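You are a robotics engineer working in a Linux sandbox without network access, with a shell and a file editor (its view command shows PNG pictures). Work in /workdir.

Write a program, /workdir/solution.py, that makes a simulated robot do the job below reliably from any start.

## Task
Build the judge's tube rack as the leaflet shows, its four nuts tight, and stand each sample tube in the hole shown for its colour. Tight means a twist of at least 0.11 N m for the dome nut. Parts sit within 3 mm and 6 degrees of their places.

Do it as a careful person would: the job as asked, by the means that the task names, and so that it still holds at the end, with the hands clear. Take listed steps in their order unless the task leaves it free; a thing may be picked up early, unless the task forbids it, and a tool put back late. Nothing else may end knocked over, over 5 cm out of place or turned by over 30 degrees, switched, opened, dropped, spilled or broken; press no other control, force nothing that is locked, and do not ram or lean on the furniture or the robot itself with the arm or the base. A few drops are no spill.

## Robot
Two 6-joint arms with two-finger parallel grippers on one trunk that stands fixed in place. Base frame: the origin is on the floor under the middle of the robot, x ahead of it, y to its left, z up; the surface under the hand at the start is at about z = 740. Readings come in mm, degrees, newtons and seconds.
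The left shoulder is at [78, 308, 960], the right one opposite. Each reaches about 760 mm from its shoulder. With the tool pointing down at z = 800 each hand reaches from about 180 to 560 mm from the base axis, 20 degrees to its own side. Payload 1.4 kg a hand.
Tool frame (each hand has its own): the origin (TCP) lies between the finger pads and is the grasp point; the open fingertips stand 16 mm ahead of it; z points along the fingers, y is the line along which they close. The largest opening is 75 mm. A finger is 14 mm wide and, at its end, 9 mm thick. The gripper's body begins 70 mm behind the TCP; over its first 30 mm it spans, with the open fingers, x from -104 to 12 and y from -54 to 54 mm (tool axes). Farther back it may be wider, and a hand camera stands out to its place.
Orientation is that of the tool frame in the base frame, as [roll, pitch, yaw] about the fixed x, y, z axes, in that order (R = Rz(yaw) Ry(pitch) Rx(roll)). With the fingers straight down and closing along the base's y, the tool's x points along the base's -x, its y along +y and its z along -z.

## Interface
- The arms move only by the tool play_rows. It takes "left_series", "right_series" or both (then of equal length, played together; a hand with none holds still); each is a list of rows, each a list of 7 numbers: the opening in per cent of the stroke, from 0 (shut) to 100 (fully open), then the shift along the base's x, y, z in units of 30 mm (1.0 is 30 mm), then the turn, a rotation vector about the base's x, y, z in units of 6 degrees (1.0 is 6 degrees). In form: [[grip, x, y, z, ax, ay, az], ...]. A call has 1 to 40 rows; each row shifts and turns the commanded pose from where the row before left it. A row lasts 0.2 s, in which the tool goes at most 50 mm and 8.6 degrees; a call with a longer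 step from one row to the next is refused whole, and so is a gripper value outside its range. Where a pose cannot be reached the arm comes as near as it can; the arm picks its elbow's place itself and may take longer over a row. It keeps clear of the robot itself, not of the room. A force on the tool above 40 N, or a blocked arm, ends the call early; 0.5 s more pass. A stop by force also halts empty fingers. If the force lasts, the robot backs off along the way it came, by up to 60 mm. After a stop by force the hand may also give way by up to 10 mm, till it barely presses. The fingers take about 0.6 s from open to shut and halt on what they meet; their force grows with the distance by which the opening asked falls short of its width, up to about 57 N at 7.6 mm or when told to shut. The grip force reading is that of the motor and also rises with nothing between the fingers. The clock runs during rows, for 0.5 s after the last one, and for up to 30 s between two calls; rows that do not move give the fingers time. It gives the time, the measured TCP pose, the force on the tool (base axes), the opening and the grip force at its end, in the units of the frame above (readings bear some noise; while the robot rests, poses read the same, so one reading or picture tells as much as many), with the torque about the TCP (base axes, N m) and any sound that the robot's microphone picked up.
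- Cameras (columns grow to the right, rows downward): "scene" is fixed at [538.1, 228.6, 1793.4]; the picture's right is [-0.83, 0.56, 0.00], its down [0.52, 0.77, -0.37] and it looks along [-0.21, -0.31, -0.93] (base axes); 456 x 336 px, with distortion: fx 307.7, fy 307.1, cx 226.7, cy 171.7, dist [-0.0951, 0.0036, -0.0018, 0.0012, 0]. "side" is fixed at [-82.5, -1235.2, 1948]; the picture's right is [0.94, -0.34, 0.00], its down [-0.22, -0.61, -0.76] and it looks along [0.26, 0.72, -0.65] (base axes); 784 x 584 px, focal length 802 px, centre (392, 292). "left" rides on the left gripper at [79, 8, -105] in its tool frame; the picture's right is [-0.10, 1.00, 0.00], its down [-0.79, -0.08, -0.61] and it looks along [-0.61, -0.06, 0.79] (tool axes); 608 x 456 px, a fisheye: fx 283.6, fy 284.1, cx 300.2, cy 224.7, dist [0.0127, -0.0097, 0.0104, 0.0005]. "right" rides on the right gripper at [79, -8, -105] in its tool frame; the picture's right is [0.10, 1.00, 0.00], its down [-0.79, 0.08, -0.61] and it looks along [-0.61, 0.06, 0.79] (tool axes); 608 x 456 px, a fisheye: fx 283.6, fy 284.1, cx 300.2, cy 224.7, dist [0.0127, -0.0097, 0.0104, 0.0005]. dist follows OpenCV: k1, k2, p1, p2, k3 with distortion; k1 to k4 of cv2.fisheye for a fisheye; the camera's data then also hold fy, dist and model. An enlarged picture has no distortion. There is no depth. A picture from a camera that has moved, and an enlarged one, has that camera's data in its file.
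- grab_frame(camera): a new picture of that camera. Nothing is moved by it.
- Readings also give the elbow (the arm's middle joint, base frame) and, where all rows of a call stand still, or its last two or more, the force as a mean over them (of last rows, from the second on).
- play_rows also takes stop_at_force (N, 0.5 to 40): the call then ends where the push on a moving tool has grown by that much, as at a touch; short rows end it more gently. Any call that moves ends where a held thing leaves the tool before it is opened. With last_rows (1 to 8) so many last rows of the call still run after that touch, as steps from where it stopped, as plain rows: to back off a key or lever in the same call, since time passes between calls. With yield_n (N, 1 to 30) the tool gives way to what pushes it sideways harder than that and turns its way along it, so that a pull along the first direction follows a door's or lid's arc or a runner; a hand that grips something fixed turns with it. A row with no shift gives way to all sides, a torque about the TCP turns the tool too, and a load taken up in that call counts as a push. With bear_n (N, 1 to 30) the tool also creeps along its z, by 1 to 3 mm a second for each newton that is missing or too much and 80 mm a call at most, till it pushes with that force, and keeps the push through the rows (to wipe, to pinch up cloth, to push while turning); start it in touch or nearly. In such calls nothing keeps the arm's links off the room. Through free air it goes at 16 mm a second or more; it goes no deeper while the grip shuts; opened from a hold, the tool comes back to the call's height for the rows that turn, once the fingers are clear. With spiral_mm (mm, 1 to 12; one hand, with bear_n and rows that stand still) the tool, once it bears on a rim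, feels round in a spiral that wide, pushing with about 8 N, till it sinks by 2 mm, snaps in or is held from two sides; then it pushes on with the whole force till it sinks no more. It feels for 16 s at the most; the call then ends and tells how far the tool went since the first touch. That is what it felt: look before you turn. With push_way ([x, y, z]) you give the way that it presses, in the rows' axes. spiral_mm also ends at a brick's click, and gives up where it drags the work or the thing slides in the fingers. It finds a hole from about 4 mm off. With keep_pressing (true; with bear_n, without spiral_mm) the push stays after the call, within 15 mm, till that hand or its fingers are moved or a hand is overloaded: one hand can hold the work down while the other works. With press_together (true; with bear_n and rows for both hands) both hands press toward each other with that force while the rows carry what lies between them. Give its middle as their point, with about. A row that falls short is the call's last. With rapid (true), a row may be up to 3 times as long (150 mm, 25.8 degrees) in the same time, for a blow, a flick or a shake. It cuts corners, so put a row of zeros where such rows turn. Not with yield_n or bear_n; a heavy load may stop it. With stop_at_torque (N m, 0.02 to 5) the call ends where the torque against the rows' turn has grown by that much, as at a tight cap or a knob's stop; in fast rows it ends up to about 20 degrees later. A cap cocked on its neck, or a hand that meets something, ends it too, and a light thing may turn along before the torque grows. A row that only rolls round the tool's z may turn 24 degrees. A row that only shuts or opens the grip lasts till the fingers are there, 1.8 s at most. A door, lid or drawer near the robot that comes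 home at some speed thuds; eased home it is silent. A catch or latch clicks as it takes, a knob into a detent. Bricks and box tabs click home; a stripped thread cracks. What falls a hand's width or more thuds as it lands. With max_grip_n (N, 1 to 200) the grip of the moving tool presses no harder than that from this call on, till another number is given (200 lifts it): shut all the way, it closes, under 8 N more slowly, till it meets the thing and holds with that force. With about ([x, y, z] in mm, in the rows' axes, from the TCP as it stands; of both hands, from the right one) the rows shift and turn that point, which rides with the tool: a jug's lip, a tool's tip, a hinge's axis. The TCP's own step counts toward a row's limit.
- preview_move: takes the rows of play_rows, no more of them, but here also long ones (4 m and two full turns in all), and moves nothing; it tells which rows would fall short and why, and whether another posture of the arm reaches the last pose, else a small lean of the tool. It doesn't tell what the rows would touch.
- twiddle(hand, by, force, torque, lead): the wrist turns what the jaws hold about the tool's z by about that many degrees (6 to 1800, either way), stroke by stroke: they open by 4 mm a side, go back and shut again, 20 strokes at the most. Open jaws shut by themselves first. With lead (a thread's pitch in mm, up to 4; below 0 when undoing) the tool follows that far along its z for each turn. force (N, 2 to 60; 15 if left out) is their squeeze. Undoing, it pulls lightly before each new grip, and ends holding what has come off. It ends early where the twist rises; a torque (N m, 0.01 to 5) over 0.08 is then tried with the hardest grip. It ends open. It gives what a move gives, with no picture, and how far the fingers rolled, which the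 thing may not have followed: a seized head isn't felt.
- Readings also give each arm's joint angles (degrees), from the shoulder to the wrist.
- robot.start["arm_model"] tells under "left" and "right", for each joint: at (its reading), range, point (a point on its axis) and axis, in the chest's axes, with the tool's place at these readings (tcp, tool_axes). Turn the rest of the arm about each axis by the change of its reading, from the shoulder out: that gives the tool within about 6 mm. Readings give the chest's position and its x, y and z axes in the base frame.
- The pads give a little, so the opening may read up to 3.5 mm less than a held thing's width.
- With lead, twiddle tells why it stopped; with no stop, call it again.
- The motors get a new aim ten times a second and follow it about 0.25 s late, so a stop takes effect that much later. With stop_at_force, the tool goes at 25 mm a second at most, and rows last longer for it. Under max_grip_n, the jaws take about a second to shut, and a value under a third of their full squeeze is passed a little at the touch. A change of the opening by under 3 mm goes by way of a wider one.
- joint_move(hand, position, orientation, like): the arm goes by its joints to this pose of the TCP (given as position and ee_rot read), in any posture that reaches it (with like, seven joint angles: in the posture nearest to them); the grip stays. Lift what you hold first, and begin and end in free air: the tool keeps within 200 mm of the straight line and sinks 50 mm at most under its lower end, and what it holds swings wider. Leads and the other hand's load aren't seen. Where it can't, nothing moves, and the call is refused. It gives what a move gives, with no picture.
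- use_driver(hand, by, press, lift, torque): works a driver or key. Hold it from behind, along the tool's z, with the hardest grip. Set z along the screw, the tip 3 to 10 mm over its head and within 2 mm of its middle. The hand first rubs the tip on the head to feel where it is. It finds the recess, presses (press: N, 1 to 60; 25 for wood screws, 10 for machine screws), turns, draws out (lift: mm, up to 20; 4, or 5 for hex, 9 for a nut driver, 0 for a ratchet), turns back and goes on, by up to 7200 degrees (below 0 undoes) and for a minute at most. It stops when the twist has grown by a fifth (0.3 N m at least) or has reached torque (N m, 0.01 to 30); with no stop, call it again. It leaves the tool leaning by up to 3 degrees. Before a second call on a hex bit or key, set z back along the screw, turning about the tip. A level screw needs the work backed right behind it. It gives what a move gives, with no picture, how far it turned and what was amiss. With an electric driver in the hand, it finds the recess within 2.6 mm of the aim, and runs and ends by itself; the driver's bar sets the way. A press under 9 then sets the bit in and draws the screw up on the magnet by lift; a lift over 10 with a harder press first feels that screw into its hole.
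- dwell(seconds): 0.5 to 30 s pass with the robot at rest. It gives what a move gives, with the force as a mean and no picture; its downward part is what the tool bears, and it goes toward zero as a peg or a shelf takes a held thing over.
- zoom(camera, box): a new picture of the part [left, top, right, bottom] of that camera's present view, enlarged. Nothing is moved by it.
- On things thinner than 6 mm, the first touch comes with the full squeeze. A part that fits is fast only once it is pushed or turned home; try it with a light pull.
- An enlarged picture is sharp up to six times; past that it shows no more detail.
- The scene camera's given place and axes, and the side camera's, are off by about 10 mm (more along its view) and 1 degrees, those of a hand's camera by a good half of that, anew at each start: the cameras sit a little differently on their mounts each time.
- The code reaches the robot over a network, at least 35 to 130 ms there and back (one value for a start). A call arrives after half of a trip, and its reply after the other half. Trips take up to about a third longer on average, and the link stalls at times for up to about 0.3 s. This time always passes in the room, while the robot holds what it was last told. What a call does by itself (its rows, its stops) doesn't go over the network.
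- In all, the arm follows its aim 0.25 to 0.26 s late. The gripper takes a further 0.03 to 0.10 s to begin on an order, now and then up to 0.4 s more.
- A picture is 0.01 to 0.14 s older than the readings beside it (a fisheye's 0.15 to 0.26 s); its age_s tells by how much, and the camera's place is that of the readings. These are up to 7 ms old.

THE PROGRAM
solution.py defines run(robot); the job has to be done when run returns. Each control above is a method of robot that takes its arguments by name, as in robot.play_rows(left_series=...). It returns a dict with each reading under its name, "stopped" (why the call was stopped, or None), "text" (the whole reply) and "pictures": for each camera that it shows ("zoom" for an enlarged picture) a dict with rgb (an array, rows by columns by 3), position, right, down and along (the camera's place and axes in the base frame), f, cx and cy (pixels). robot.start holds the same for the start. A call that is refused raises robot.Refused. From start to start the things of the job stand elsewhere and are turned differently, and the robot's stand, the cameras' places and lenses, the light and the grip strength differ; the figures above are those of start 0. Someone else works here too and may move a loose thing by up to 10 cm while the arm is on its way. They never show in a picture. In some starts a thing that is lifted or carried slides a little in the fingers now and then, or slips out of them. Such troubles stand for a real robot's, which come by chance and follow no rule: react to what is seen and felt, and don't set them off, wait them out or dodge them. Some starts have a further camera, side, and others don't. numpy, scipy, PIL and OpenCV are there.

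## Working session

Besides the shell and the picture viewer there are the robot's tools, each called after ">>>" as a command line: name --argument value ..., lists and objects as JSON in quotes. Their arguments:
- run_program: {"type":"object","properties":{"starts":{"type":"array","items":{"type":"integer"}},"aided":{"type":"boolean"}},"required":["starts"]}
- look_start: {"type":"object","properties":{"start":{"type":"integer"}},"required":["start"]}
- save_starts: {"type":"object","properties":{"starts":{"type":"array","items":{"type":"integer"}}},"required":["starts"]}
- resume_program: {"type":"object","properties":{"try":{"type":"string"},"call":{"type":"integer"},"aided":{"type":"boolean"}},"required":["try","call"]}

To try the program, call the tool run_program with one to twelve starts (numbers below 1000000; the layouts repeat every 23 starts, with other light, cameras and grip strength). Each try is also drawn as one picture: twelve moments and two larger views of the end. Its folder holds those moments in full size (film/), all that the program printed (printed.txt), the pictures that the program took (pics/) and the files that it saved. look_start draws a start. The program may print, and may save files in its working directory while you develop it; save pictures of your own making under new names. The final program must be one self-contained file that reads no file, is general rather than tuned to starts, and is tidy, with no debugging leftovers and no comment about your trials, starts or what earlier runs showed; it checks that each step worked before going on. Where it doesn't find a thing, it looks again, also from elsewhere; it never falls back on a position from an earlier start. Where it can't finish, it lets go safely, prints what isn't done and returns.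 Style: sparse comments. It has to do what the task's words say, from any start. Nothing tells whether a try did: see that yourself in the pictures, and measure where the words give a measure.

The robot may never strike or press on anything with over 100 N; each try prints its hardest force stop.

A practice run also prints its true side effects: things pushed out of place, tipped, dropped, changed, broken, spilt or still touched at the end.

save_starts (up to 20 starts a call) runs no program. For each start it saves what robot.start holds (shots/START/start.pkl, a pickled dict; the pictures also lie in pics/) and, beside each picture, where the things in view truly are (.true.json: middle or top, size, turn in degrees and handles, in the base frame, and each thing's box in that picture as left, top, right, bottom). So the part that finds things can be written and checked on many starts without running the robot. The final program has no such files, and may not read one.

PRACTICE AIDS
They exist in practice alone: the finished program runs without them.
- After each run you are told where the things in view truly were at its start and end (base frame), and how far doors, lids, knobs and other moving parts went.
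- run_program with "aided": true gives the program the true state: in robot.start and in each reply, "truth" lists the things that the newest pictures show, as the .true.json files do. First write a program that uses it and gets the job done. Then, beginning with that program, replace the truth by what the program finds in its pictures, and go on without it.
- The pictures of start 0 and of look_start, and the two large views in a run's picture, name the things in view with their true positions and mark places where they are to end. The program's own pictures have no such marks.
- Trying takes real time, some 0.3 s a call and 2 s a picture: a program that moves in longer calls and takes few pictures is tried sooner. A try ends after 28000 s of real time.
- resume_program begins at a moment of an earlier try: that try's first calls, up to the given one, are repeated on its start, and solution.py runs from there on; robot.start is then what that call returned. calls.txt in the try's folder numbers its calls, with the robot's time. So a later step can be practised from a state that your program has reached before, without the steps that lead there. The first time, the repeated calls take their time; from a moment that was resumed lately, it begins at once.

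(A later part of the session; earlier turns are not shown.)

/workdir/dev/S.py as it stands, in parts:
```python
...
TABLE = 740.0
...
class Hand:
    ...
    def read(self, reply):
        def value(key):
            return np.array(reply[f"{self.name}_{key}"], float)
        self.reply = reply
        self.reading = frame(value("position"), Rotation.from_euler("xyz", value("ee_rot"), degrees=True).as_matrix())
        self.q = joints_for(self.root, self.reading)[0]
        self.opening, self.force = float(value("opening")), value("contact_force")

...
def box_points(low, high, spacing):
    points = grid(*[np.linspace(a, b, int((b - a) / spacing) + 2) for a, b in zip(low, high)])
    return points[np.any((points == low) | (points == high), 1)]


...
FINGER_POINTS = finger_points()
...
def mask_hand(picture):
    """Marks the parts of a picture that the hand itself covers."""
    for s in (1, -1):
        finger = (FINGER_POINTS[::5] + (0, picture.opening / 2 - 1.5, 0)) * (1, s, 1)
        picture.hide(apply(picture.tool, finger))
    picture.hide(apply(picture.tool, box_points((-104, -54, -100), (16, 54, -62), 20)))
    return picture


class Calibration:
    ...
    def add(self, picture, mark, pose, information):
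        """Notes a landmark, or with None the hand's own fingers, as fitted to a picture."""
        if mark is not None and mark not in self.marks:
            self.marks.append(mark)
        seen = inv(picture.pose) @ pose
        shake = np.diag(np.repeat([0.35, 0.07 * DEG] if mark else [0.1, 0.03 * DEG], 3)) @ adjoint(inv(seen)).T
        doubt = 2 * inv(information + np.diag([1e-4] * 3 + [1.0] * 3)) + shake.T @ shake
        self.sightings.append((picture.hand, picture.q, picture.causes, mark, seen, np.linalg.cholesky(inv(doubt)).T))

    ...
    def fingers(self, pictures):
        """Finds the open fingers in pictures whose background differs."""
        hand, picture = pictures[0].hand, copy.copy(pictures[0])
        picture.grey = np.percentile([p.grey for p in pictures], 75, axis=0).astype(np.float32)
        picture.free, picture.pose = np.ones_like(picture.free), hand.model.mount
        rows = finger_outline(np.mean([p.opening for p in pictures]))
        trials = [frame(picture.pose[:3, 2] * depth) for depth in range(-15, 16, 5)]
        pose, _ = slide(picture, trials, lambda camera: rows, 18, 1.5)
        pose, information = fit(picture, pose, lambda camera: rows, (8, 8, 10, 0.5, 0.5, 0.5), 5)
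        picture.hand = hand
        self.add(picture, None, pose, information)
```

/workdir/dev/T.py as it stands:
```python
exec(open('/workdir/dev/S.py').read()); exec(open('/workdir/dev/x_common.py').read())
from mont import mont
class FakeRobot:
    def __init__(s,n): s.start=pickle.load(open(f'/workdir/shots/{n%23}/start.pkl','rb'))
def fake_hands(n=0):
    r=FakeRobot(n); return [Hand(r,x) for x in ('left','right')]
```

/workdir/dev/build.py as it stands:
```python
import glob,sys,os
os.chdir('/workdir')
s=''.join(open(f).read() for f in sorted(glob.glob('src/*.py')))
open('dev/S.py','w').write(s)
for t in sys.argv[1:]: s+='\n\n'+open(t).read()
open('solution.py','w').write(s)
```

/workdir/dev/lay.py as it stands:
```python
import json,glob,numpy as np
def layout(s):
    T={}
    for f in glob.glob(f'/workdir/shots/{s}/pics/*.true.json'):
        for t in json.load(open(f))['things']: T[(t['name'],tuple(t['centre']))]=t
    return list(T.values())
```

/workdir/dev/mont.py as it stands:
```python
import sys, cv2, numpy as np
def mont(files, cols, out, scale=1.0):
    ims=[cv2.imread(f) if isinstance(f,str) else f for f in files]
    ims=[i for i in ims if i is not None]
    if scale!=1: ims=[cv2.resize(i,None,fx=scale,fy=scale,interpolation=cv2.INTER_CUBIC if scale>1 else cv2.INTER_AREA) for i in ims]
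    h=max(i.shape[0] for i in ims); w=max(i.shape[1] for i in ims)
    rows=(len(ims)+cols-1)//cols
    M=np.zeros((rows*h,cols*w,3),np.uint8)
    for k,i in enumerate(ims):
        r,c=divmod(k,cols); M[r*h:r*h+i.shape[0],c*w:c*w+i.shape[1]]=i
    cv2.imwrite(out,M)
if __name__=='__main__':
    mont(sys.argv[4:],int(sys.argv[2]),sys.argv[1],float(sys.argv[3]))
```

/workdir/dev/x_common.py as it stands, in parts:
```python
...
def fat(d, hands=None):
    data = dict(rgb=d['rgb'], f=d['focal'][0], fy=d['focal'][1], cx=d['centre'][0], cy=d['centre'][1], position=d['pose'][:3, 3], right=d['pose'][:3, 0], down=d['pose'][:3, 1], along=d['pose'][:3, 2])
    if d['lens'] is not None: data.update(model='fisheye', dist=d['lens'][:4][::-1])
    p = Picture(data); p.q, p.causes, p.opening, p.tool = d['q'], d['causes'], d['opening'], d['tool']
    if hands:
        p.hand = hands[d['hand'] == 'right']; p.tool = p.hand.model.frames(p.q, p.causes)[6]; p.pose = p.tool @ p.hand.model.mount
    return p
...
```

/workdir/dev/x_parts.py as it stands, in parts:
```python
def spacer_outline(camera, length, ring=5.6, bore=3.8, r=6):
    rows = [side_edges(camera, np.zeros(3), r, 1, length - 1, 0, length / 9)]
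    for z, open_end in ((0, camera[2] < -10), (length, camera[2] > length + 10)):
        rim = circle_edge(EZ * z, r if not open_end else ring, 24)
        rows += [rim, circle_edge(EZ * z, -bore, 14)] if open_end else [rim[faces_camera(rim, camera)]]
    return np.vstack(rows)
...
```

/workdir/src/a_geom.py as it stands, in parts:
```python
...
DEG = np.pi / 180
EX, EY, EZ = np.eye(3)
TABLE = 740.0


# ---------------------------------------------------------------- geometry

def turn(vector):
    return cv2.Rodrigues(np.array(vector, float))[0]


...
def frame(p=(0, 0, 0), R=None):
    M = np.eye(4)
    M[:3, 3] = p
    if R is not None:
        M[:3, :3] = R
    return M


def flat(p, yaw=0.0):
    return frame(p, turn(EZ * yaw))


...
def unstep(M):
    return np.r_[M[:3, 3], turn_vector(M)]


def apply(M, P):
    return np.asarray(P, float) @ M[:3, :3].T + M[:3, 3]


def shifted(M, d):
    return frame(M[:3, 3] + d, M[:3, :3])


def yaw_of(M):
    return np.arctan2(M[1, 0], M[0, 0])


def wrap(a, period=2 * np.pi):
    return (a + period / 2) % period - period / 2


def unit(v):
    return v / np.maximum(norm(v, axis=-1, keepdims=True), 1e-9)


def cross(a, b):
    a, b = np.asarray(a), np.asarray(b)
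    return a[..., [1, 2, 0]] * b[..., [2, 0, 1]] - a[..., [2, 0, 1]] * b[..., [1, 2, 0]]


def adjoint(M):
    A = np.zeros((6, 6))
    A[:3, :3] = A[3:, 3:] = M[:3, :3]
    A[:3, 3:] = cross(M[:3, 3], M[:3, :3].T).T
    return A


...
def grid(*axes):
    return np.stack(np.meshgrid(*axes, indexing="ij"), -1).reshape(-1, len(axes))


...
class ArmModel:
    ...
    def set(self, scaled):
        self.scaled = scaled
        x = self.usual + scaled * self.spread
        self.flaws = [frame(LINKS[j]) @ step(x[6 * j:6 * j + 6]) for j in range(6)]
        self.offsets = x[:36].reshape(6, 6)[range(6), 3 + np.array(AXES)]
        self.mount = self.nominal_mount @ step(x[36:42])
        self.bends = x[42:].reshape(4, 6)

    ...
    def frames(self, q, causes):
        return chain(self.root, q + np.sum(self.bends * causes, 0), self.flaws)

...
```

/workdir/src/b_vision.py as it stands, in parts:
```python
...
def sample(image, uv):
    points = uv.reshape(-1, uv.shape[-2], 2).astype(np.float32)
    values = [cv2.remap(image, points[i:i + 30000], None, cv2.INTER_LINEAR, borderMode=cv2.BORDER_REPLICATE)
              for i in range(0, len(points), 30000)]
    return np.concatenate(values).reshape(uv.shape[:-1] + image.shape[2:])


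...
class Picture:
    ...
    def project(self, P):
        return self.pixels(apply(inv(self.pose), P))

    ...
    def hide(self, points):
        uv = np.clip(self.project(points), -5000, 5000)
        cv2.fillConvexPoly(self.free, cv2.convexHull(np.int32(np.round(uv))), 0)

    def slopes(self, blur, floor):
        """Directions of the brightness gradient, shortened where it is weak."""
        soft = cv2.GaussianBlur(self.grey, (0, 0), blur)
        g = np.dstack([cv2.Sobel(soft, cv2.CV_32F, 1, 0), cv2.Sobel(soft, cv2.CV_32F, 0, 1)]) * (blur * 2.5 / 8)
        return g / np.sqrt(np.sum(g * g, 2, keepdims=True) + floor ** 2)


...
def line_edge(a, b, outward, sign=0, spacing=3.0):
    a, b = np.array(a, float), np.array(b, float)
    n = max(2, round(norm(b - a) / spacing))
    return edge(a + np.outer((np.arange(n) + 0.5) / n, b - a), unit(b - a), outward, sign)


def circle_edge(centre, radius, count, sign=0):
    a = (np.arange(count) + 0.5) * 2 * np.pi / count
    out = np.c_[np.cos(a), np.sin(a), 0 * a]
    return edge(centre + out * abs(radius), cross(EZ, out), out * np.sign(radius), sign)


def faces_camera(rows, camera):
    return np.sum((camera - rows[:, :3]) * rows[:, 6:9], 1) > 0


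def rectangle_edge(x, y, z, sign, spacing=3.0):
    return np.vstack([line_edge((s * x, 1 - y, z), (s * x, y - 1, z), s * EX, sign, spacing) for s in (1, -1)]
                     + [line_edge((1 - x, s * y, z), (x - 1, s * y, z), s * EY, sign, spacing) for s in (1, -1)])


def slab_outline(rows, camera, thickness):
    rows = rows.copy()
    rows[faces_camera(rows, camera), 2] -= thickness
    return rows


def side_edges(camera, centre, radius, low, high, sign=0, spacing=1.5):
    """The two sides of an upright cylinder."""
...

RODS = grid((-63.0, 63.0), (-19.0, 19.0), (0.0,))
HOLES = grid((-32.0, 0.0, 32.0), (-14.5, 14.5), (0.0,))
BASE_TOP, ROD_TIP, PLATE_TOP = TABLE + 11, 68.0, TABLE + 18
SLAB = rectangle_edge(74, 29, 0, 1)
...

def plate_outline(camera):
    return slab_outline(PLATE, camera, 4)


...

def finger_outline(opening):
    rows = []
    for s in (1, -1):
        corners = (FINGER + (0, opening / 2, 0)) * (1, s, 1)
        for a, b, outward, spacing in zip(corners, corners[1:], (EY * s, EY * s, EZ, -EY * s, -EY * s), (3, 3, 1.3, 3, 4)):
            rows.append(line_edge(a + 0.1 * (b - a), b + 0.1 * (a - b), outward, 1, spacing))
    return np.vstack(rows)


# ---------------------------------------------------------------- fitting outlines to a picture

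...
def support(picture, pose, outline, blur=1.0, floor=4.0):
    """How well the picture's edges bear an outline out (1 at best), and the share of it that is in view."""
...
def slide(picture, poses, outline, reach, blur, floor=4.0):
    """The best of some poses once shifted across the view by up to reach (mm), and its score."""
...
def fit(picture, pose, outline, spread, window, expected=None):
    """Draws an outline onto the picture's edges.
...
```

```bash
cd /workdir
cat > src/e_calib.py <<'EOF'


# ---------------------------------------------------------------- calibration

class Thing:
    def __init__(self, kind, pose):
        self.kind, self.pose = kind, pose

    @property
    def place(self):
        return self.pose[:3, 3]


def mask_hand(picture):
    """Marks the parts of a picture that the hand itself covers."""
    for s in (1, -1):
        finger = (FINGER_POINTS[::5] + (0, picture.opening / 2 - 1.5, 0)) * (1, s, 1)
        picture.hide(apply(picture.tool, finger))
    picture.hide(apply(picture.tool, box_points((-104, -54, -100), (16, 54, -62), 20)))
    return picture


def replace_camera(picture):
    """Puts a picture where the arm's present model says that it was taken."""
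    picture.tool = picture.hand.model.frames(picture.q, picture.causes)[6]
    picture.pose = picture.tool @ picture.hand.model.mount


def overhead(picture, z, cell):
    """A picture laid onto a level plane, as the rows (x) and columns (y) of a map, and where it shows that plane."""
    x, y = np.arange(*MAP_X, cell), np.arange(*MAP_Y, cell)
    uv = picture.project(grid(x, y, (z,))).reshape(len(x), len(y), 2)
    return sample(picture.rgb, uv), picture.shows(uv)


def bare_slab(camera):
    return slab_outline(SLAB, camera, 5)


def dark_slabs(picture):
    """Yields the fitted poses of black slabs of the rack's size, with their information matrices."""
    view, shown = overhead(picture, PLATE_TOP, 3)
    grey = view.mean(2)
    dark = np.uint8(shown & (grey < 0.5 * np.percentile(grey[shown], 70)))
    dark = cv2.morphologyEx(cv2.morphologyEx(dark, cv2.MORPH_CLOSE, np.ones((2, 2))), cv2.MORPH_OPEN, np.ones((3, 3)))
    eye = picture.pose[:3, 3]
    for contour in cv2.findContours(dark, cv2.RETR_EXTERNAL, cv2.CHAIN_APPROX_SIMPLE)[0]:
        middle, sides, angle = cv2.minAreaRect(contour[..., ::-1] * 3 + (MAP_X[0], MAP_Y[0]))
        rough = flat((*middle, PLATE_TOP), (angle + 90 * (sides[1] > sides[0])) * DEG)
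        if 115 < max(sides) < 200 and 42 < min(sides) < 100 and norm(rough[:3, 3] - eye) < 480:
            trials = [shifted(rough @ flat((0, 0, 0), a * DEG), (rough[:3, 3] - eye) * k)
                      for a in (-5, 0, 5) for k in (-0.14, -0.07, 0, 0.07, 0.14)]
            pose, information = fit(picture, slide(picture, trials, bare_slab, 10, 2)[0], bare_slab, (30, 30, 30, 5, 5, 6), 7)
            score, share = support(picture, pose, bare_slab)
            if score > 0.65 and share > 0.85 and pose[2, 2] > np.cos(12 * DEG):
                yield pose, information


class Calibration:
    """Fits both arms' models, and the places of the base and the plates, to pictures of them."""

    def __init__(self, hands):
        self.hands, self.marks, self.sightings = hands, [], []

    def add(self, picture, mark, pose, information, slack=1.0):
        """Notes a landmark, or with None the hand's own fingers, as fitted to a picture."""
        seen = inv(picture.pose) @ pose
        shake = np.diag(np.repeat([0.35, 0.07 * DEG] if mark else [0.1, 0.03 * DEG], 3)) @ adjoint(inv(seen)).T
        doubt = 2 * inv(information + np.diag([1e-4] * 3 + [1.0] * 3)) + shake.T @ shake
        self.sightings.append((picture, mark, seen, np.linalg.cholesky(inv(doubt)).T / slack))

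    def solve(self, rounds):
        size = 132 + 3 * len(self.marks)
        for _ in range(rounds):
            scaled = np.concatenate([hand.model.scaled for hand in self.hands])
            H = np.diag(np.r_[np.ones(132), np.tile([1e-4, 1e-4, 1.0], len(self.marks))])
            g = np.r_[scaled, np.zeros(size - 132)]
            self.misfits, cameras = [], {}
            for picture, mark, seen, weights in self.sightings:
                model = picture.hand.model
                J, first = np.zeros((6, size)), 66 * self.hands.index(picture.hand)
                if mark is None:
                    expected, motion = inv(model.mount), np.eye(66)[36:42] * model.spread
                else:
                    if picture not in cameras:
                        cameras[picture] = model.camera(picture.q, picture.causes)
                    camera, motion = cameras[picture]
                    expected, column = inv(camera) @ mark.pose, 132 + 3 * self.marks.index(mark)
                    J[:, column:column + 3] = np.eye(6)[:, [0, 1, 5]]
                J[:, first:first + 66] = -adjoint(inv(expected)) @ motion
                J, r = weights @ J, weights @ unstep(inv(seen) @ expected)
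                self.misfits.append(norm(r))
                trust = 1 / max(1, norm(r) / 4)
                H += trust * J.T @ J
                g += trust * J.T @ r
            x, self.H = -np.linalg.solve(H, g), H
            for i, hand in enumerate(self.hands):
                hand.model.set(hand.model.scaled + x[66 * i:66 * i + 66])
            for mark, (dx, dy, spin) in zip(self.marks, x[132:].reshape(-1, 3)):
                mark.pose = mark.pose @ flat((dx, dy, 0), spin)

    def find_fingers(self, pictures):
        """Finds the open fingers in pictures whose background differs."""
        picture = copy.copy(pictures[0])
        picture.grey = np.percentile([p.grey for p in pictures], 75, axis=0).astype(np.float32)
        picture.free, picture.pose = np.ones_like(picture.free), picture.hand.model.mount
        rows = finger_outline(np.mean([p.opening for p in pictures]))
        trials = [frame(picture.pose[:3, 2] * depth) for depth in range(-15, 16, 5)]
        pose, _ = slide(picture, trials, lambda camera: rows, 18, 1.5)
        self.add(picture, None, *fit(picture, pose, lambda camera: rows, (8, 8, 10, 0.5, 0.5, 0.5), 5))

    def find_slabs(self, pictures):
        """A first, rough fit, which also finds the landmarks."""
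        for picture in pictures:
            replace_camera(picture)
            for pose, information in dark_slabs(picture):
                eye = picture.pose[:3, 3]
                level = frame(eye, turn(cross(pose[:3, 2], EZ))) @ frame(-eye) @ pose
                same = [mark for mark in self.marks if norm((mark.place - level[:3, 3])[:2]) < 44]
                if not same:
                    same = [Thing("slab", flat((*level[:2, 3], PLATE_TOP - 2), yaw_of(level)))]
                    self.marks += same
                if abs(wrap(yaw_of(level) - yaw_of(same[0].pose))) > 90 * DEG:
                    half = flat((0, 0, 0), np.pi)
                    pose, information = pose @ half, adjoint(half).T @ information @ adjoint(half)
                self.add(picture, same[0], pose, information, 2.5)
            self.solve(2)

    def name_slabs(self, pictures):
        """Keeps the slabs that most pictures bear out, and tells the base from the plates."""
        def evidence(pose, outline):
            scores = [support(p, fit(p, pose, outline, (4, 4, 4, 1, 1, 1), 4)[0], outline) for p in pictures
                      if norm(p.pose[:3, 3] - pose[:3, 3]) < 450 and p.shows(p.project(apply(pose, RODS))).all()]
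            return np.sum([score - 0.4 for score, _ in scores]) / (len(scores) + 1)

        scored = []
        for mark in self.marks:
            trials = [Thing(kind, flat((*mark.place[:2], z), yaw_of(mark.pose) + spin))
                      for kind, z, spin in (("plate", PLATE_TOP, 0), ("base", BASE_TOP, 0), ("base", BASE_TOP, np.pi))]
            scored += [(evidence(t.pose, OUTLINES[t.kind]), t) for t in trials]
        self.scored = scored
        self.marks = []
        for score, thing in sorted(scored, key=lambda pair: -pair[0]):
            taken = [mark.kind for mark in self.marks].count(thing.kind)
            if score > 0 and taken < COUNTS[thing.kind] and all(norm(thing.place - m.place) > 45 for m in self.marks):
                self.marks.append(thing)

    def sight_marks(self, pictures, reach):
        self.sightings = [s for s in self.sightings if s[1] is None]
        for picture, mark in itertools.product(pictures, self.marks):
            outline = OUTLINES[mark.kind]
            if norm(mark.place - picture.pose[:3, 3]) < 520 and support(picture, mark.pose, outline)[1] > 0.8:
                pose, information = fit(picture, slide(picture, [mark.pose], outline, reach, 1.5)[0], outline, (10, 10, 10, 3, 3, 3), 3)
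                if support(picture, pose, outline)[0] > 0.5:
                    self.add(picture, mark, pose, information)

    def run(self, pictures):
        self.marks, self.sightings = [], []
        for hand in self.hands:
            self.find_fingers([p for p in pictures if p.hand is hand])
        self.solve(3)
        for picture in pictures:
            replace_camera(picture)
            mask_hand(picture)
        self.find_slabs(sorted(pictures, key=lambda p: p.pose[2, 2]))
        for stage in range(3):
            self.solve(3)
            for picture in pictures:
                replace_camera(picture)
            if stage == 0:
                self.name_slabs(pictures)
            if stage < 2:
                self.sight_marks(pictures, (12, 4)[stage])
EOF
python3 - <<'EOF'
s=open('/workdir/src/b_vision.py').read()
parts='''def spacer_outline(camera, length):
    rows = [side_edges(camera, np.zeros(3), 6, 1, length - 1, 0, length / 9)]
    for z, end_shows in ((0, camera[2] < -10), (length, camera[2] > length + 10)):
        rim = circle_edge(EZ * z, 5.6 if end_shows else 6, 24)
        rows += [rim, circle_edge(EZ * z, -3.8, 14)] if end_shows else [rim[faces_camera(rim, camera)]]
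    return np.vstack(rows)


def nut_outline(camera):
    corners = np.array([turn(EZ * a * DEG)[:, 0] for a in range(0, 360, 60)]) * 8.85
    outs = unit(corners + np.roll(corners, -1, 0))
    shows, rows = outs @ camera > 7.7, []
    for i, (a, b) in enumerate(zip(corners, np.roll(corners, -1, 0))):
        rows += [line_edge(a + EZ * z, b + EZ * z, outs[i], 0, 1.8)
                 for z, end_shows in ((0, camera[2] < 0), (10.5, camera[2] > 10.5)) if end_shows or shows[i]]
        if shows[i] or shows[i - 1]:
            rows.append(line_edge(a + EZ, a + EZ * 9.5, unit(a), 0, 2.5))
    rows, centre = np.vstack(rows), EZ * 12
    rays, to_dome = unit(camera - rows[:, :3]), centre - rows[:, :3]
    rows = rows[(np.sum(to_dome * rays, 1) < 0) | (norm(cross(to_dome, rays), axis=1) > 7.1)]
    dome = ball_edge(camera, centre, 7.1, 30)
    return np.vstack([rows, dome[dome[:, 2] > 11]])


'''
ball='''def ball_edge(camera, centre, radius, count):
    view = unit(camera - centre)
    across = unit(cross(view, EZ + 1e-3 * EX))
    rows = circle_edge(np.zeros(3), radius, count)
    rows[:, :9] = (rows[:, :9].reshape(-1, 3) @ [across, cross(view, across), view]).reshape(-1, 9)
    rows[:, :3] += centre
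    return rows


'''
s=s.replace('RODS = grid(',ball+'RODS = grid(',1).replace('def finger_outline',parts+'def finger_outline',1)
s=s.replace('''# ---------------------------------------------------------------- fitting outlines''','''OUTLINES = {"base": base_outline, "plate": plate_outline, "nut": nut_outline,
            "short": lambda camera: spacer_outline(camera, 14), "long": lambda camera: spacer_outline(camera, 38)}


# ---------------------------------------------------------------- fitting outlines''')
open('/workdir/src/b_vision.py','w').write(s)
s=open('/workdir/src/a_geom.py').read()
s=s.replace('TABLE = 740.0\n','TABLE = 740.0\nMAP_X, MAP_Y = (160, 880), (-620, 680)\nCOUNTS = {"base": 1, "plate": 2, "short": 4, "long": 4, "nut": 4, "tube": 6}\n')
open('/workdir/src/a_geom.py','w').write(s)
EOF
python3 dev/build.py; cd dev; cat > t_boot.py <<'EOF'
from T import *
from lay import layout
import sys,glob
for n in map(int,sys.argv[1:]):
    hands=fake_hands(); pics=[fat(d,hands) for d in pickle.load(open(glob.glob(f'../runs/019_start{n}/log.pkl')[0],'rb'))]
    t0=time.time(); cal=Calibration(hands); cal.run(pics)
    T=[t for t in layout(n%23) if 'plate' in t['name'] or 'base' in t['name']]
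    out=[]
    for m in cal.marks:
        t=min(T,key=lambda t:norm(m.place[:2]-t['centre'][:2])); c=np.array(t['centre'][:2])+(7*turn(EZ*t['yaw']*DEG)[:2,1] if 'base' in t['name'] else 0)
        out.append('%s/%s %.0f,%.0f,%.1f'%(m.kind,t['name'][-5:],*(m.place[:2]-c),wrap(yaw_of(m.pose)-t['yaw']*DEG,np.pi*(1+(m.kind=='base')))/DEG))
    print(n,'t%.0f'%(time.time()-t0),out,[sum(s[0].hand is h for s in cal.sightings) for h in hands],np.percentile(cal.misfits,(50,90,100)).round(1),[norm(h.model.scaled).round(1).item() for h in hands])
    print('     ',np.array([s for s,t in cal.scored]).reshape(-1,3).round(2).tolist())
    pickle.dump(dict(scaled=[h.model.scaled for h in hands],marks=[(m.kind,m.pose) for m in cal.marks]),open(f'cal{n}.pkl','wb'))
EOF
export OMP_NUM_THREADS=1 OPENBLAS_NUM_THREADS=1; (python3 t_boot.py 23 26 27 28 30 35 > o1.txt 2>&1 &  python3 t_boot.py 36 37 38 40 42 45 > o2.txt 2>&1; wait); cat o1.txt o2.txt
```

```text
23 t12 ['base/ base 10,-5,0.0', 'plate/plate 13,-6,-0.1'] [13, 10] [2.5 3.6 8.6] [5.5, 4.3]
      [[-0.24, -0.1, -0.11], [-0.17, -0.13, -0.13], [0.01, -0.01, -0.02], [-0.11, 0.32, 0.29]]
26 t17 ['base/ base 13,9,1.6', 'plate/plate 13,17,1.9', 'plate/plate 11,14,1.9'] [19, 26] [2.2 4.  5.5] [5.1, 5.2]
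      [[0.24, 0.1, 0.08], [0.19, 0.07, 0.07], [-0.03, 0.33, 0.31], [-0.37, -0.08, -0.02]]
27 t13 ['base/ base 3,-5,-0.8', 'plate/plate 6,-7,-0.4', 'plate/plate 6,-6,-0.3'] [17, 19] [1.9 3.8 6.8] [4.0, 5.4]
      [[-0.01, 0.4, 0.37], [0.07, -0.03, -0.01], [0.14, 0.02, 0.0]]
28 t15 ['base/ base -8,-3,-0.3', 'plate/plate -7,-4,-0.1', 'plate/plate -7,-3,-0.2'] [14, 14] [1.5 3.3 4.6] [4.4, 4.6]
      [[-0.04, 0.33, 0.37], [0.01, 0.05, 0.03], [-0.36, -0.06, -0.06], [0.04, 0.05, 0.02], [-0.17, -0.15, -0.14]]
30 t20 ['base/ base 8,9,0.6', 'plate/plate 4,7,1.2', 'plate/plate 5,9,1.2'] [13, 17] [1.5 2.6 5.7] [4.6, 4.7]
      [[-0.01, 0.31, 0.36], [0.08, 0.1, 0.11], [0.05, 0.1, 0.1], [-0.11, -0.04, -0.05], [-0.44, -0.27, -0.25]]
35 t13 ['base/ base 16,4,0.0', 'plate/plate 19,5,1.1', 'plate/plate 20,6,1.0'] [14, 17] [2.2 3.1 4.5] [4.6, 4.6]
      [[0.0, 0.0, 0.01], [0.18, 0.05, 0.09], [-0.02, 0.36, 0.4], [-0.45, -0.19, -0.19]]
36 t20 ['base/ base -6,-2,-0.0', 'plate/plate -4,0,0.6', 'plate/plate -5,1,0.3'] [15, 15] [2.4 4.2 5.2] [4.5, 4.5]
      [[0.02, 0.4, 0.34], [-0.28, -0.09, -0.09], [0.1, 0.03, 0.02], [0.0, 0.08, 0.06], [-0.23, -0.08, -0.09], [-0.02, 0.01, -0.04]]
37 t9 ['base/ base 8,2,0.1'] [3, 5] [1.3 2.5 3.6] [2.6, 3.1]
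      [[-0.06, 0.28, 0.35], [-0.29, -0.1, -0.1], [-0.04, -0.02, -0.04], [-0.1, -0.05, -0.09]]
38 t12 ['plate/plate 4,-4,-1.2', 'base/plate 5,-4,178.9'] [14, 11] [ 3.1  9.2 11.3] [7.6, 6.5]
      [[0.0, 0.06, 0.05], [0.08, 0.08, 0.04], [-0.22, -0.09, -0.09]]
40 t15 ['base/ base -4,-9,-1.6', 'plate/plate -2,-17,-1.8'] [11, 13] [2.2 4.  7.7] [4.4, 6.1]
      [[-0.03, 0.37, 0.41], [0.05, 0.05, 0.05], [-0.1, -0.0, -0.04], [-0.43, -0.2, -0.14]]
42 t21 ['base/ base 3,-7,-1.9', 'plate/plate 12,-14,-1.8', 'plate/plate 9,-11,-1.9'] [15, 18] [2.5 4.6 7.8] [5.1, 4.4]
      [[-0.01, 0.4, 0.37], [0.19, 0.04, 0.06], [0.08, 0.05, 0.05], [-0.28, -0.17, -0.16], [-0.0, -0.1, -0.1]]
45 t17 ['base/ base -7,1,-0.2', 'plate/plate -7,2,0.0', 'plate/plate -7,1,-0.1'] [12, 15] [ 2.2  3.1 12.1] [4.4, 5.9]
      [[0.09, 0.07, 0.06], [0.03, 0.1, 0.08], [-0.04, 0.33, 0.37], [0.05, 0.08, 0.1]]
```

```bash
cd /workdir/dev; python3 - <<'EOF'
from T import *
ims=[]
for n,k in ((23,5),(37,5),(38,4),(38,19),(37,21),(45,4)):
    L=pickle.load(open(f'../runs/019_start{n}/log.pkl','rb')); ims.append(L[k]['rgb'][:,:,::-1])
mont(ims,3,'m.png')
EOF
```

```text
(no output)
```

View /workdir/dev/m.png

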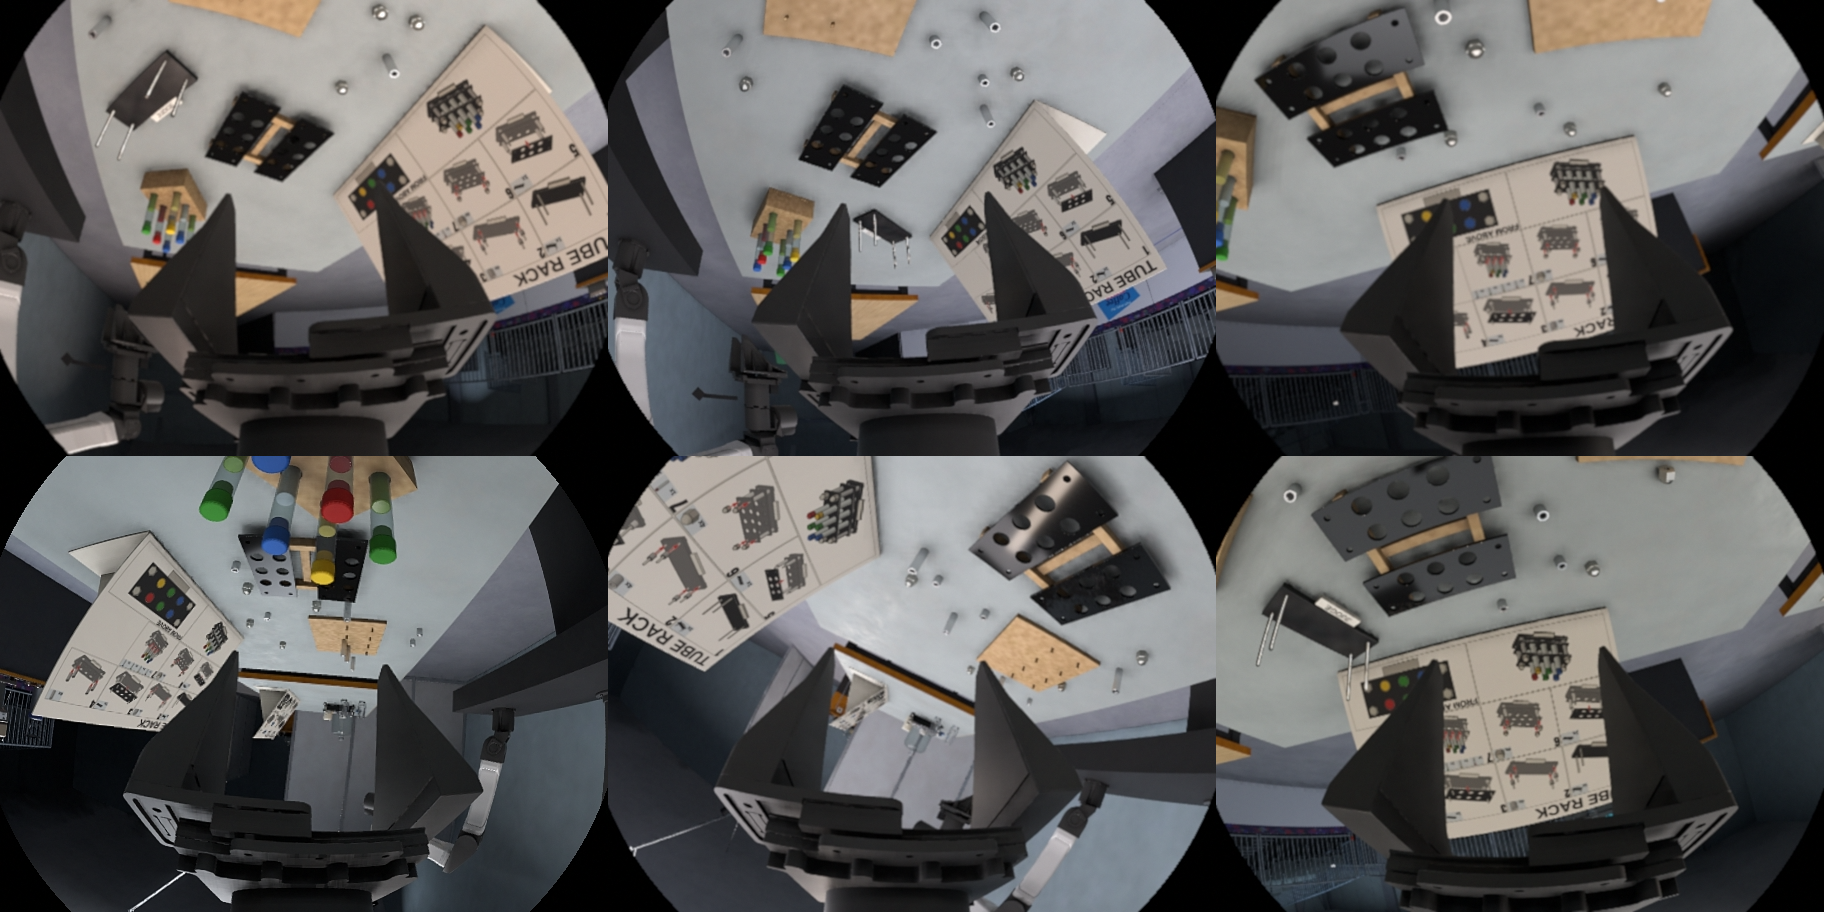

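```bash
cd /workdir/dev; cat > t_mos.py <<'EOF'
from T import *
import sys,warnings
warnings.simplefilter('ignore')
def mosaic(pics,z,cell=1.5):
    st=[]
    x, y = np.arange(*MAP_X, cell), np.arange(*MAP_Y, cell); P=grid(x,y,(z,)).reshape(len(x),len(y),3)
    for p in pics:
        v,s=overhead(p,z,cell); v=v.astype(np.float32); d=P-p.pose[:3,3]; r=norm(d,axis=2)
        t,ts=overhead(p,TABLE,12); ref=np.median(t[ts],0)
        v*=150/ref; v[~s|(r>520)]=np.nan; st.append(v.astype(np.float16))
    st=np.sort(np.array(st),0); n=np.sum(~np.isnan(st[...,:1]),0)
    return np.nan_to_num(np.take_along_axis(st,np.broadcast_to(np.maximum(n-1,0)//2,st.shape[1:])[None],0)[0].astype(np.float32))
if __name__=='__main__':
  for n in map(int,sys.argv[1:]):
    hands=fake_hands(); pics=[fat(d,hands) for d in pickle.load(open(f'../runs/019_start{n}/log.pkl','rb'))]
    cal=Calibration(hands)
    for hand in hands: cal.find_fingers([p for p in pics if p.hand is hand])
    cal.solve(3)
    for p in pics: replace_camera(p); mask_hand(p)
    cal.find_slabs(sorted(pics,key=lambda p:p.pose[2,2])); cal.solve(3)
    for p in pics: replace_camera(p)
    print(n,[[sum(s[1] is m and s[0].hand is h for s in cal.sightings) for h in hands] for m in cal.marks],np.percentile(cal.misfits,(50,90,100)).round(1))
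    im=np.uint8(np.clip(mosaic(pics,752,2),0,255))[::-1,::-1,::-1].copy()
    for m in cal.marks: cv2.circle(im,(int(im.shape[1]-(m.place[1]-MAP_Y[0])/2),int(im.shape[0]-(m.place[0]-MAP_X[0])/2)),2,(0,0,255),-1)
    cv2.imwrite(f'mos{n}.png',im[20:,20:-30])
EOF
export OMP_NUM_THREADS=1 OPENBLAS_NUM_THREADS=1; (python3 t_mos.py 23 26 27 28 30 35 > o1.txt 2>&1 &  python3 t_mos.py 36 37 38 40 42 45 > o2.txt 2>&1; wait); cat o1.txt o2.txt; python3 mont.py m.png 3 1 mos{23,26,27,28,30,35,36,37,38,40,42,45}.png
```

```text
23 [[0, 1], [3, 0], [2, 1], [5, 3]] [2.  5.5 9.2]
26 [[1, 5], [2, 4], [4, 4], [0, 1]] [1.5 3.  9.8]
27 [[6, 3], [3, 2], [3, 1]] [ 1.3  3.8 11.2]
28 [[5, 3], [1, 3], [1, 1], [1, 1], [0, 1]] [ 1.4  2.5 10.4]
30 [[3, 5], [5, 1], [5, 5], [0, 1], [1, 0]] [ 1.7  6.5 10.1]
35 [[3, 1], [3, 1], [5, 5], [0, 1]] [1.6 2.8 8. ]
36 [[6, 4], [1, 1], [4, 2], [4, 0], [0, 1], [0, 1]] [1.4 4.1 7.9]
37 [[1, 2], [1, 1], [3, 0], [2, 0]] [1.2 1.6 1.7]
38 [[3, 3], [3, 3], [0, 1]] [1.5 4.3 9.2]
40 [[5, 6], [3, 1], [1, 0], [0, 1]] [0.9 2.1 9.7]
42 [[6, 6], [3, 3], [3, 2], [1, 2], [0, 1]] [1.9 3.9 7.5]
45 [[3, 2], [2, 2], [3, 5], [0, 2]] [1.6 7.2 8.8]
```

View /workdir/dev/m.png

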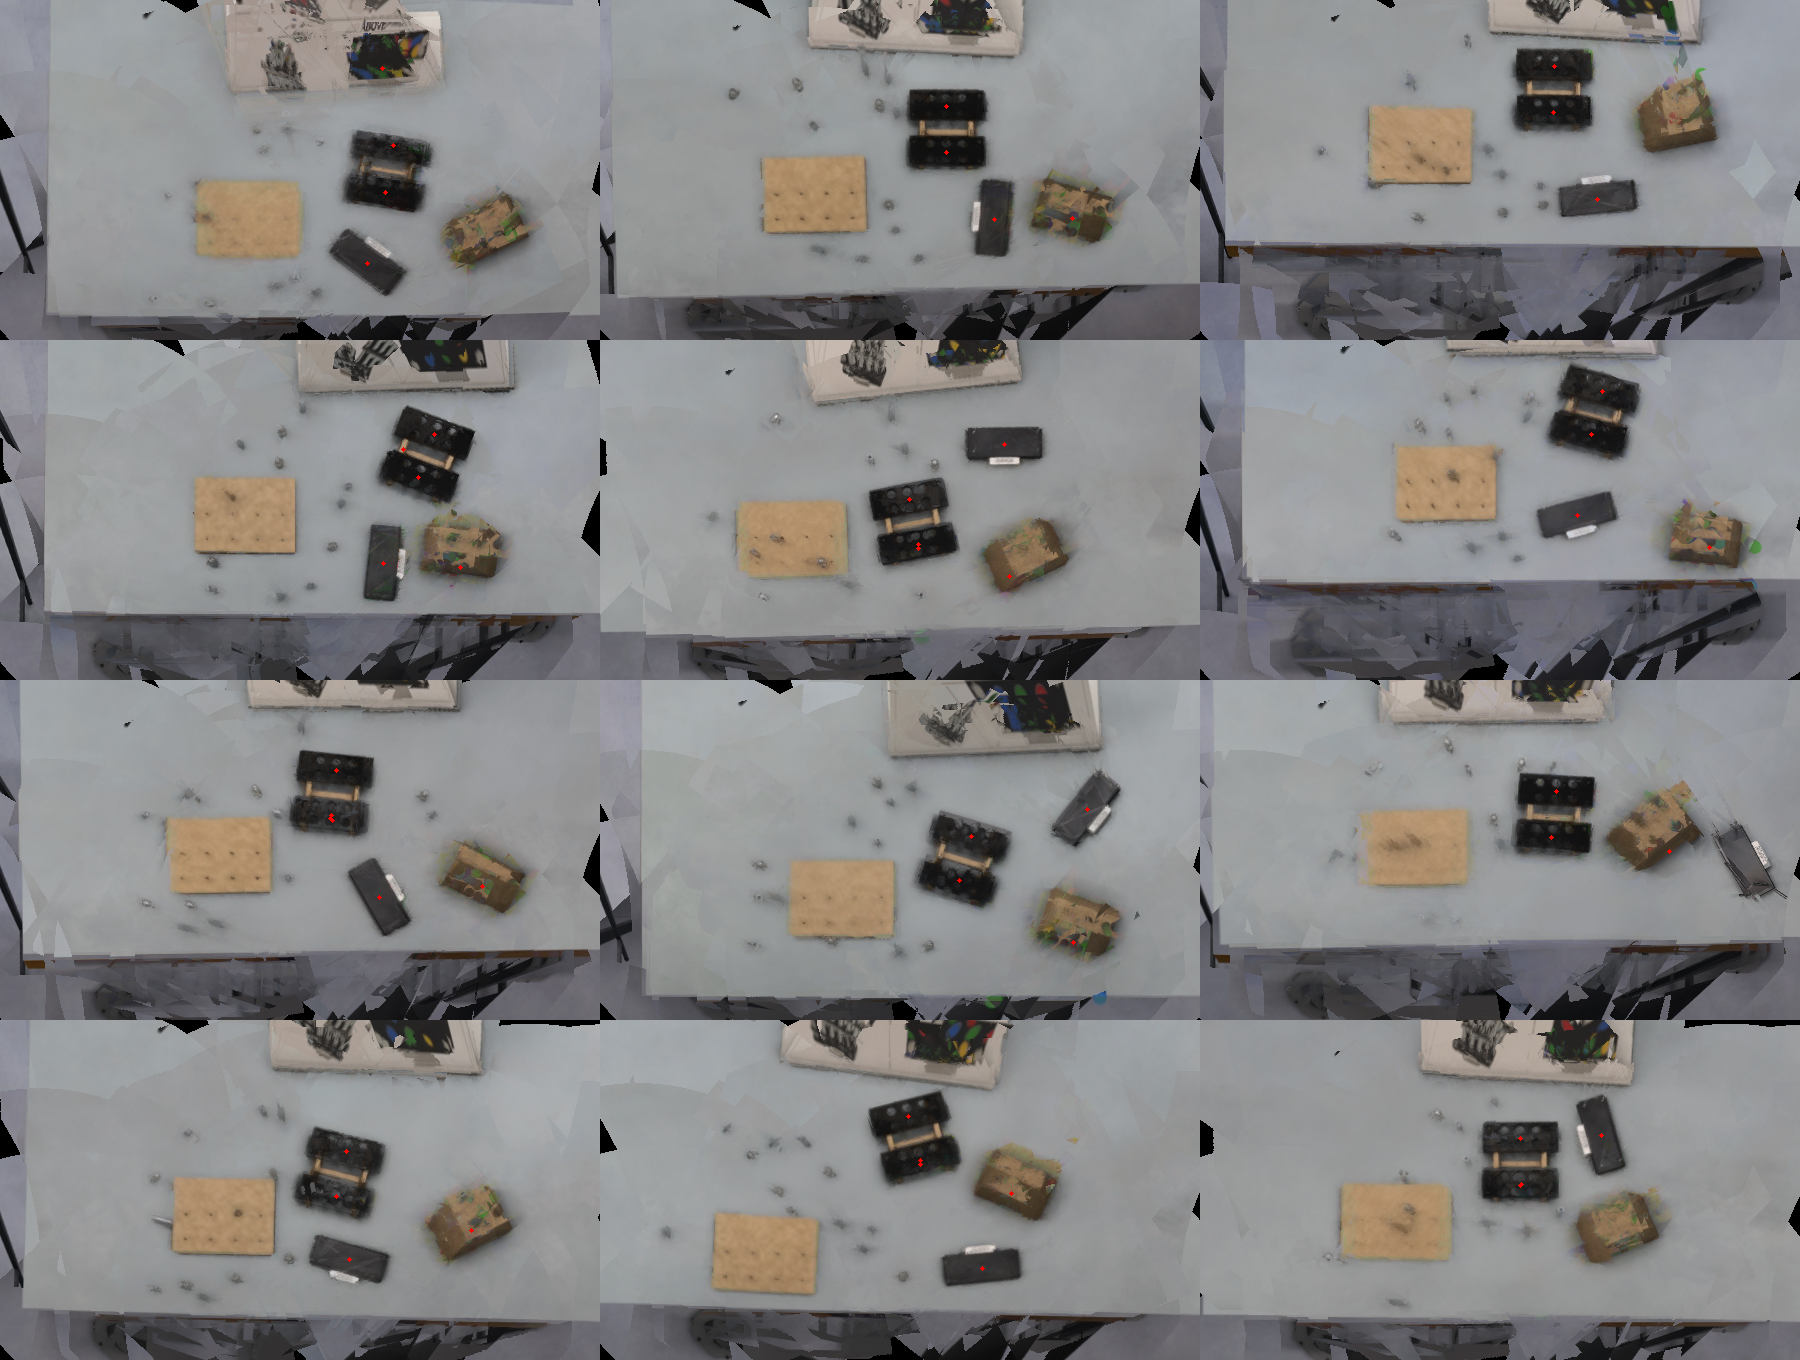

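```bash
cd /workdir && python3 - <<'EOF'
s=open('src/b_vision.py').read()
s=s.replace('''    def slopes(self, blur, floor):''','''    def in_colour(self):
        """The same picture, dark where it is colourful."""
        twin = copy.copy(self)
        twin.grey = 255 - np.ptp(self.rgb, axis=2).astype(np.float32)
        return twin

    def slopes(self, blur, floor):''')
s=s.replace('''def plate_outline(camera):''','''def board_outline(camera):
    return slab_outline(rectangle_edge(75, 100, 0, 1, 5), camera, 8)


def plate_outline(camera):''')
s=s.replace('OUTLINES = {"base"','OUTLINES = {"board": board_outline, "base"')
open('src/b_vision.py','w').write(s)
EOF
python3 dev/build.py; cd dev; cat > t_board.py <<'EOF'
from T import *
from t_mos import mosaic
import sys
ims=[]
for n in (27,30,42,26):
    hands=fake_hands(); c=pickle.load(open(f'cal{n}.pkl','rb'))
    for h,s in zip(hands,c['scaled']): h.model.set(s)
    pics=[mask_hand(fat(d,hands)) for d in pickle.load(open(f'../runs/019_start{n}/log.pkl','rb'))]
    M=mosaic(pics,748,1.5); warm=np.uint8((M[...,0]-M[...,2]>45)&(M.mean(2)>120))
    cs=max(cv2.findContours(cv2.morphologyEx(warm,cv2.MORPH_OPEN,np.ones((3,3))),cv2.RETR_EXTERNAL,cv2.CHAIN_APPROX_SIMPLE)[0],key=cv2.contourArea)
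    mid,sides,ang=cv2.minAreaRect(np.float32(cs[...,::-1]*1.5+(MAP_X[0],MAP_Y[0]))); print(n,np.round(mid),np.round(sides),ang)
    B=flat((*mid,748),wrap(ang*DEG,np.pi/2))
    near=sorted([p for p in pics if p.shows(p.project(apply(B,grid((-75,75),(-100,100),(0,))))).all()],key=lambda p:norm(p.pose[:3,3]-B[:3,3]))
    for p in near[:2]:
        pose,info=fit(p.in_colour(),B,board_outline,(8,8,8,2,2,2),6); print('  ',unstep(inv(B)@pose)/(1,1,1,DEG,DEG,DEG),support(p.in_colour(),pose,board_outline))
        g=grid(np.arange(90,-90,-.4),np.arange(115,-115,-.4),(0,)).reshape(450,-1,3)
        ims.append(sample(p.rgb,p.project(apply(pose,g)))[:,:,::-1])
mont(ims,4,'m.png',.8)
EOF
python3 t_board.py
```

```text
27 [558. 200.] [200. 148.] 90.0
   [ 1.58  3.14 -0.87  0.49  0.08 -0.35] (np.float64(0.9814583782986893), np.float64(1.0))
   [ 4.55  3.23 -1.81  0.47  0.46 -0.27] (np.float64(0.978586701097719), np.float64(1.0))
30 [449. 260.] [149. 204.] 1.181188941001892
   [-1.75 -1.52  0.58  0.31  0.1  -0.2 ] (np.float64(0.9743668676395885), np.float64(1.0))
   [-2.3  -1.09 -0.72  0.48  0.03 -0.22] (np.float64(0.9750059310033494), np.float64(1.0))
42 [376. 309.] [201. 150.] 86.9471206665039
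   [1.93 0.27 0.83 0.61 0.9  0.28] (np.float64(0.9747234602087486), np.float64(1.0))
   [-0.23 -3.37  1.32  0.33 -0.35 -0.21] (np.float64(0.9614214804538915), np.float64(0.9714285714285714))
26 [452. 214.] [150. 203.] 1.7534048557281494
   [ 1.7   0.95 -0.21  0.17 -0.05 -0.01] (np.float64(0.9810754762786839), np.float64(1.0))
   [ 4.3   7.54 -4.34 -0.63 -0.04 -0.22] (np.float64(0.9838050699195175), np.float64(1.0))
```

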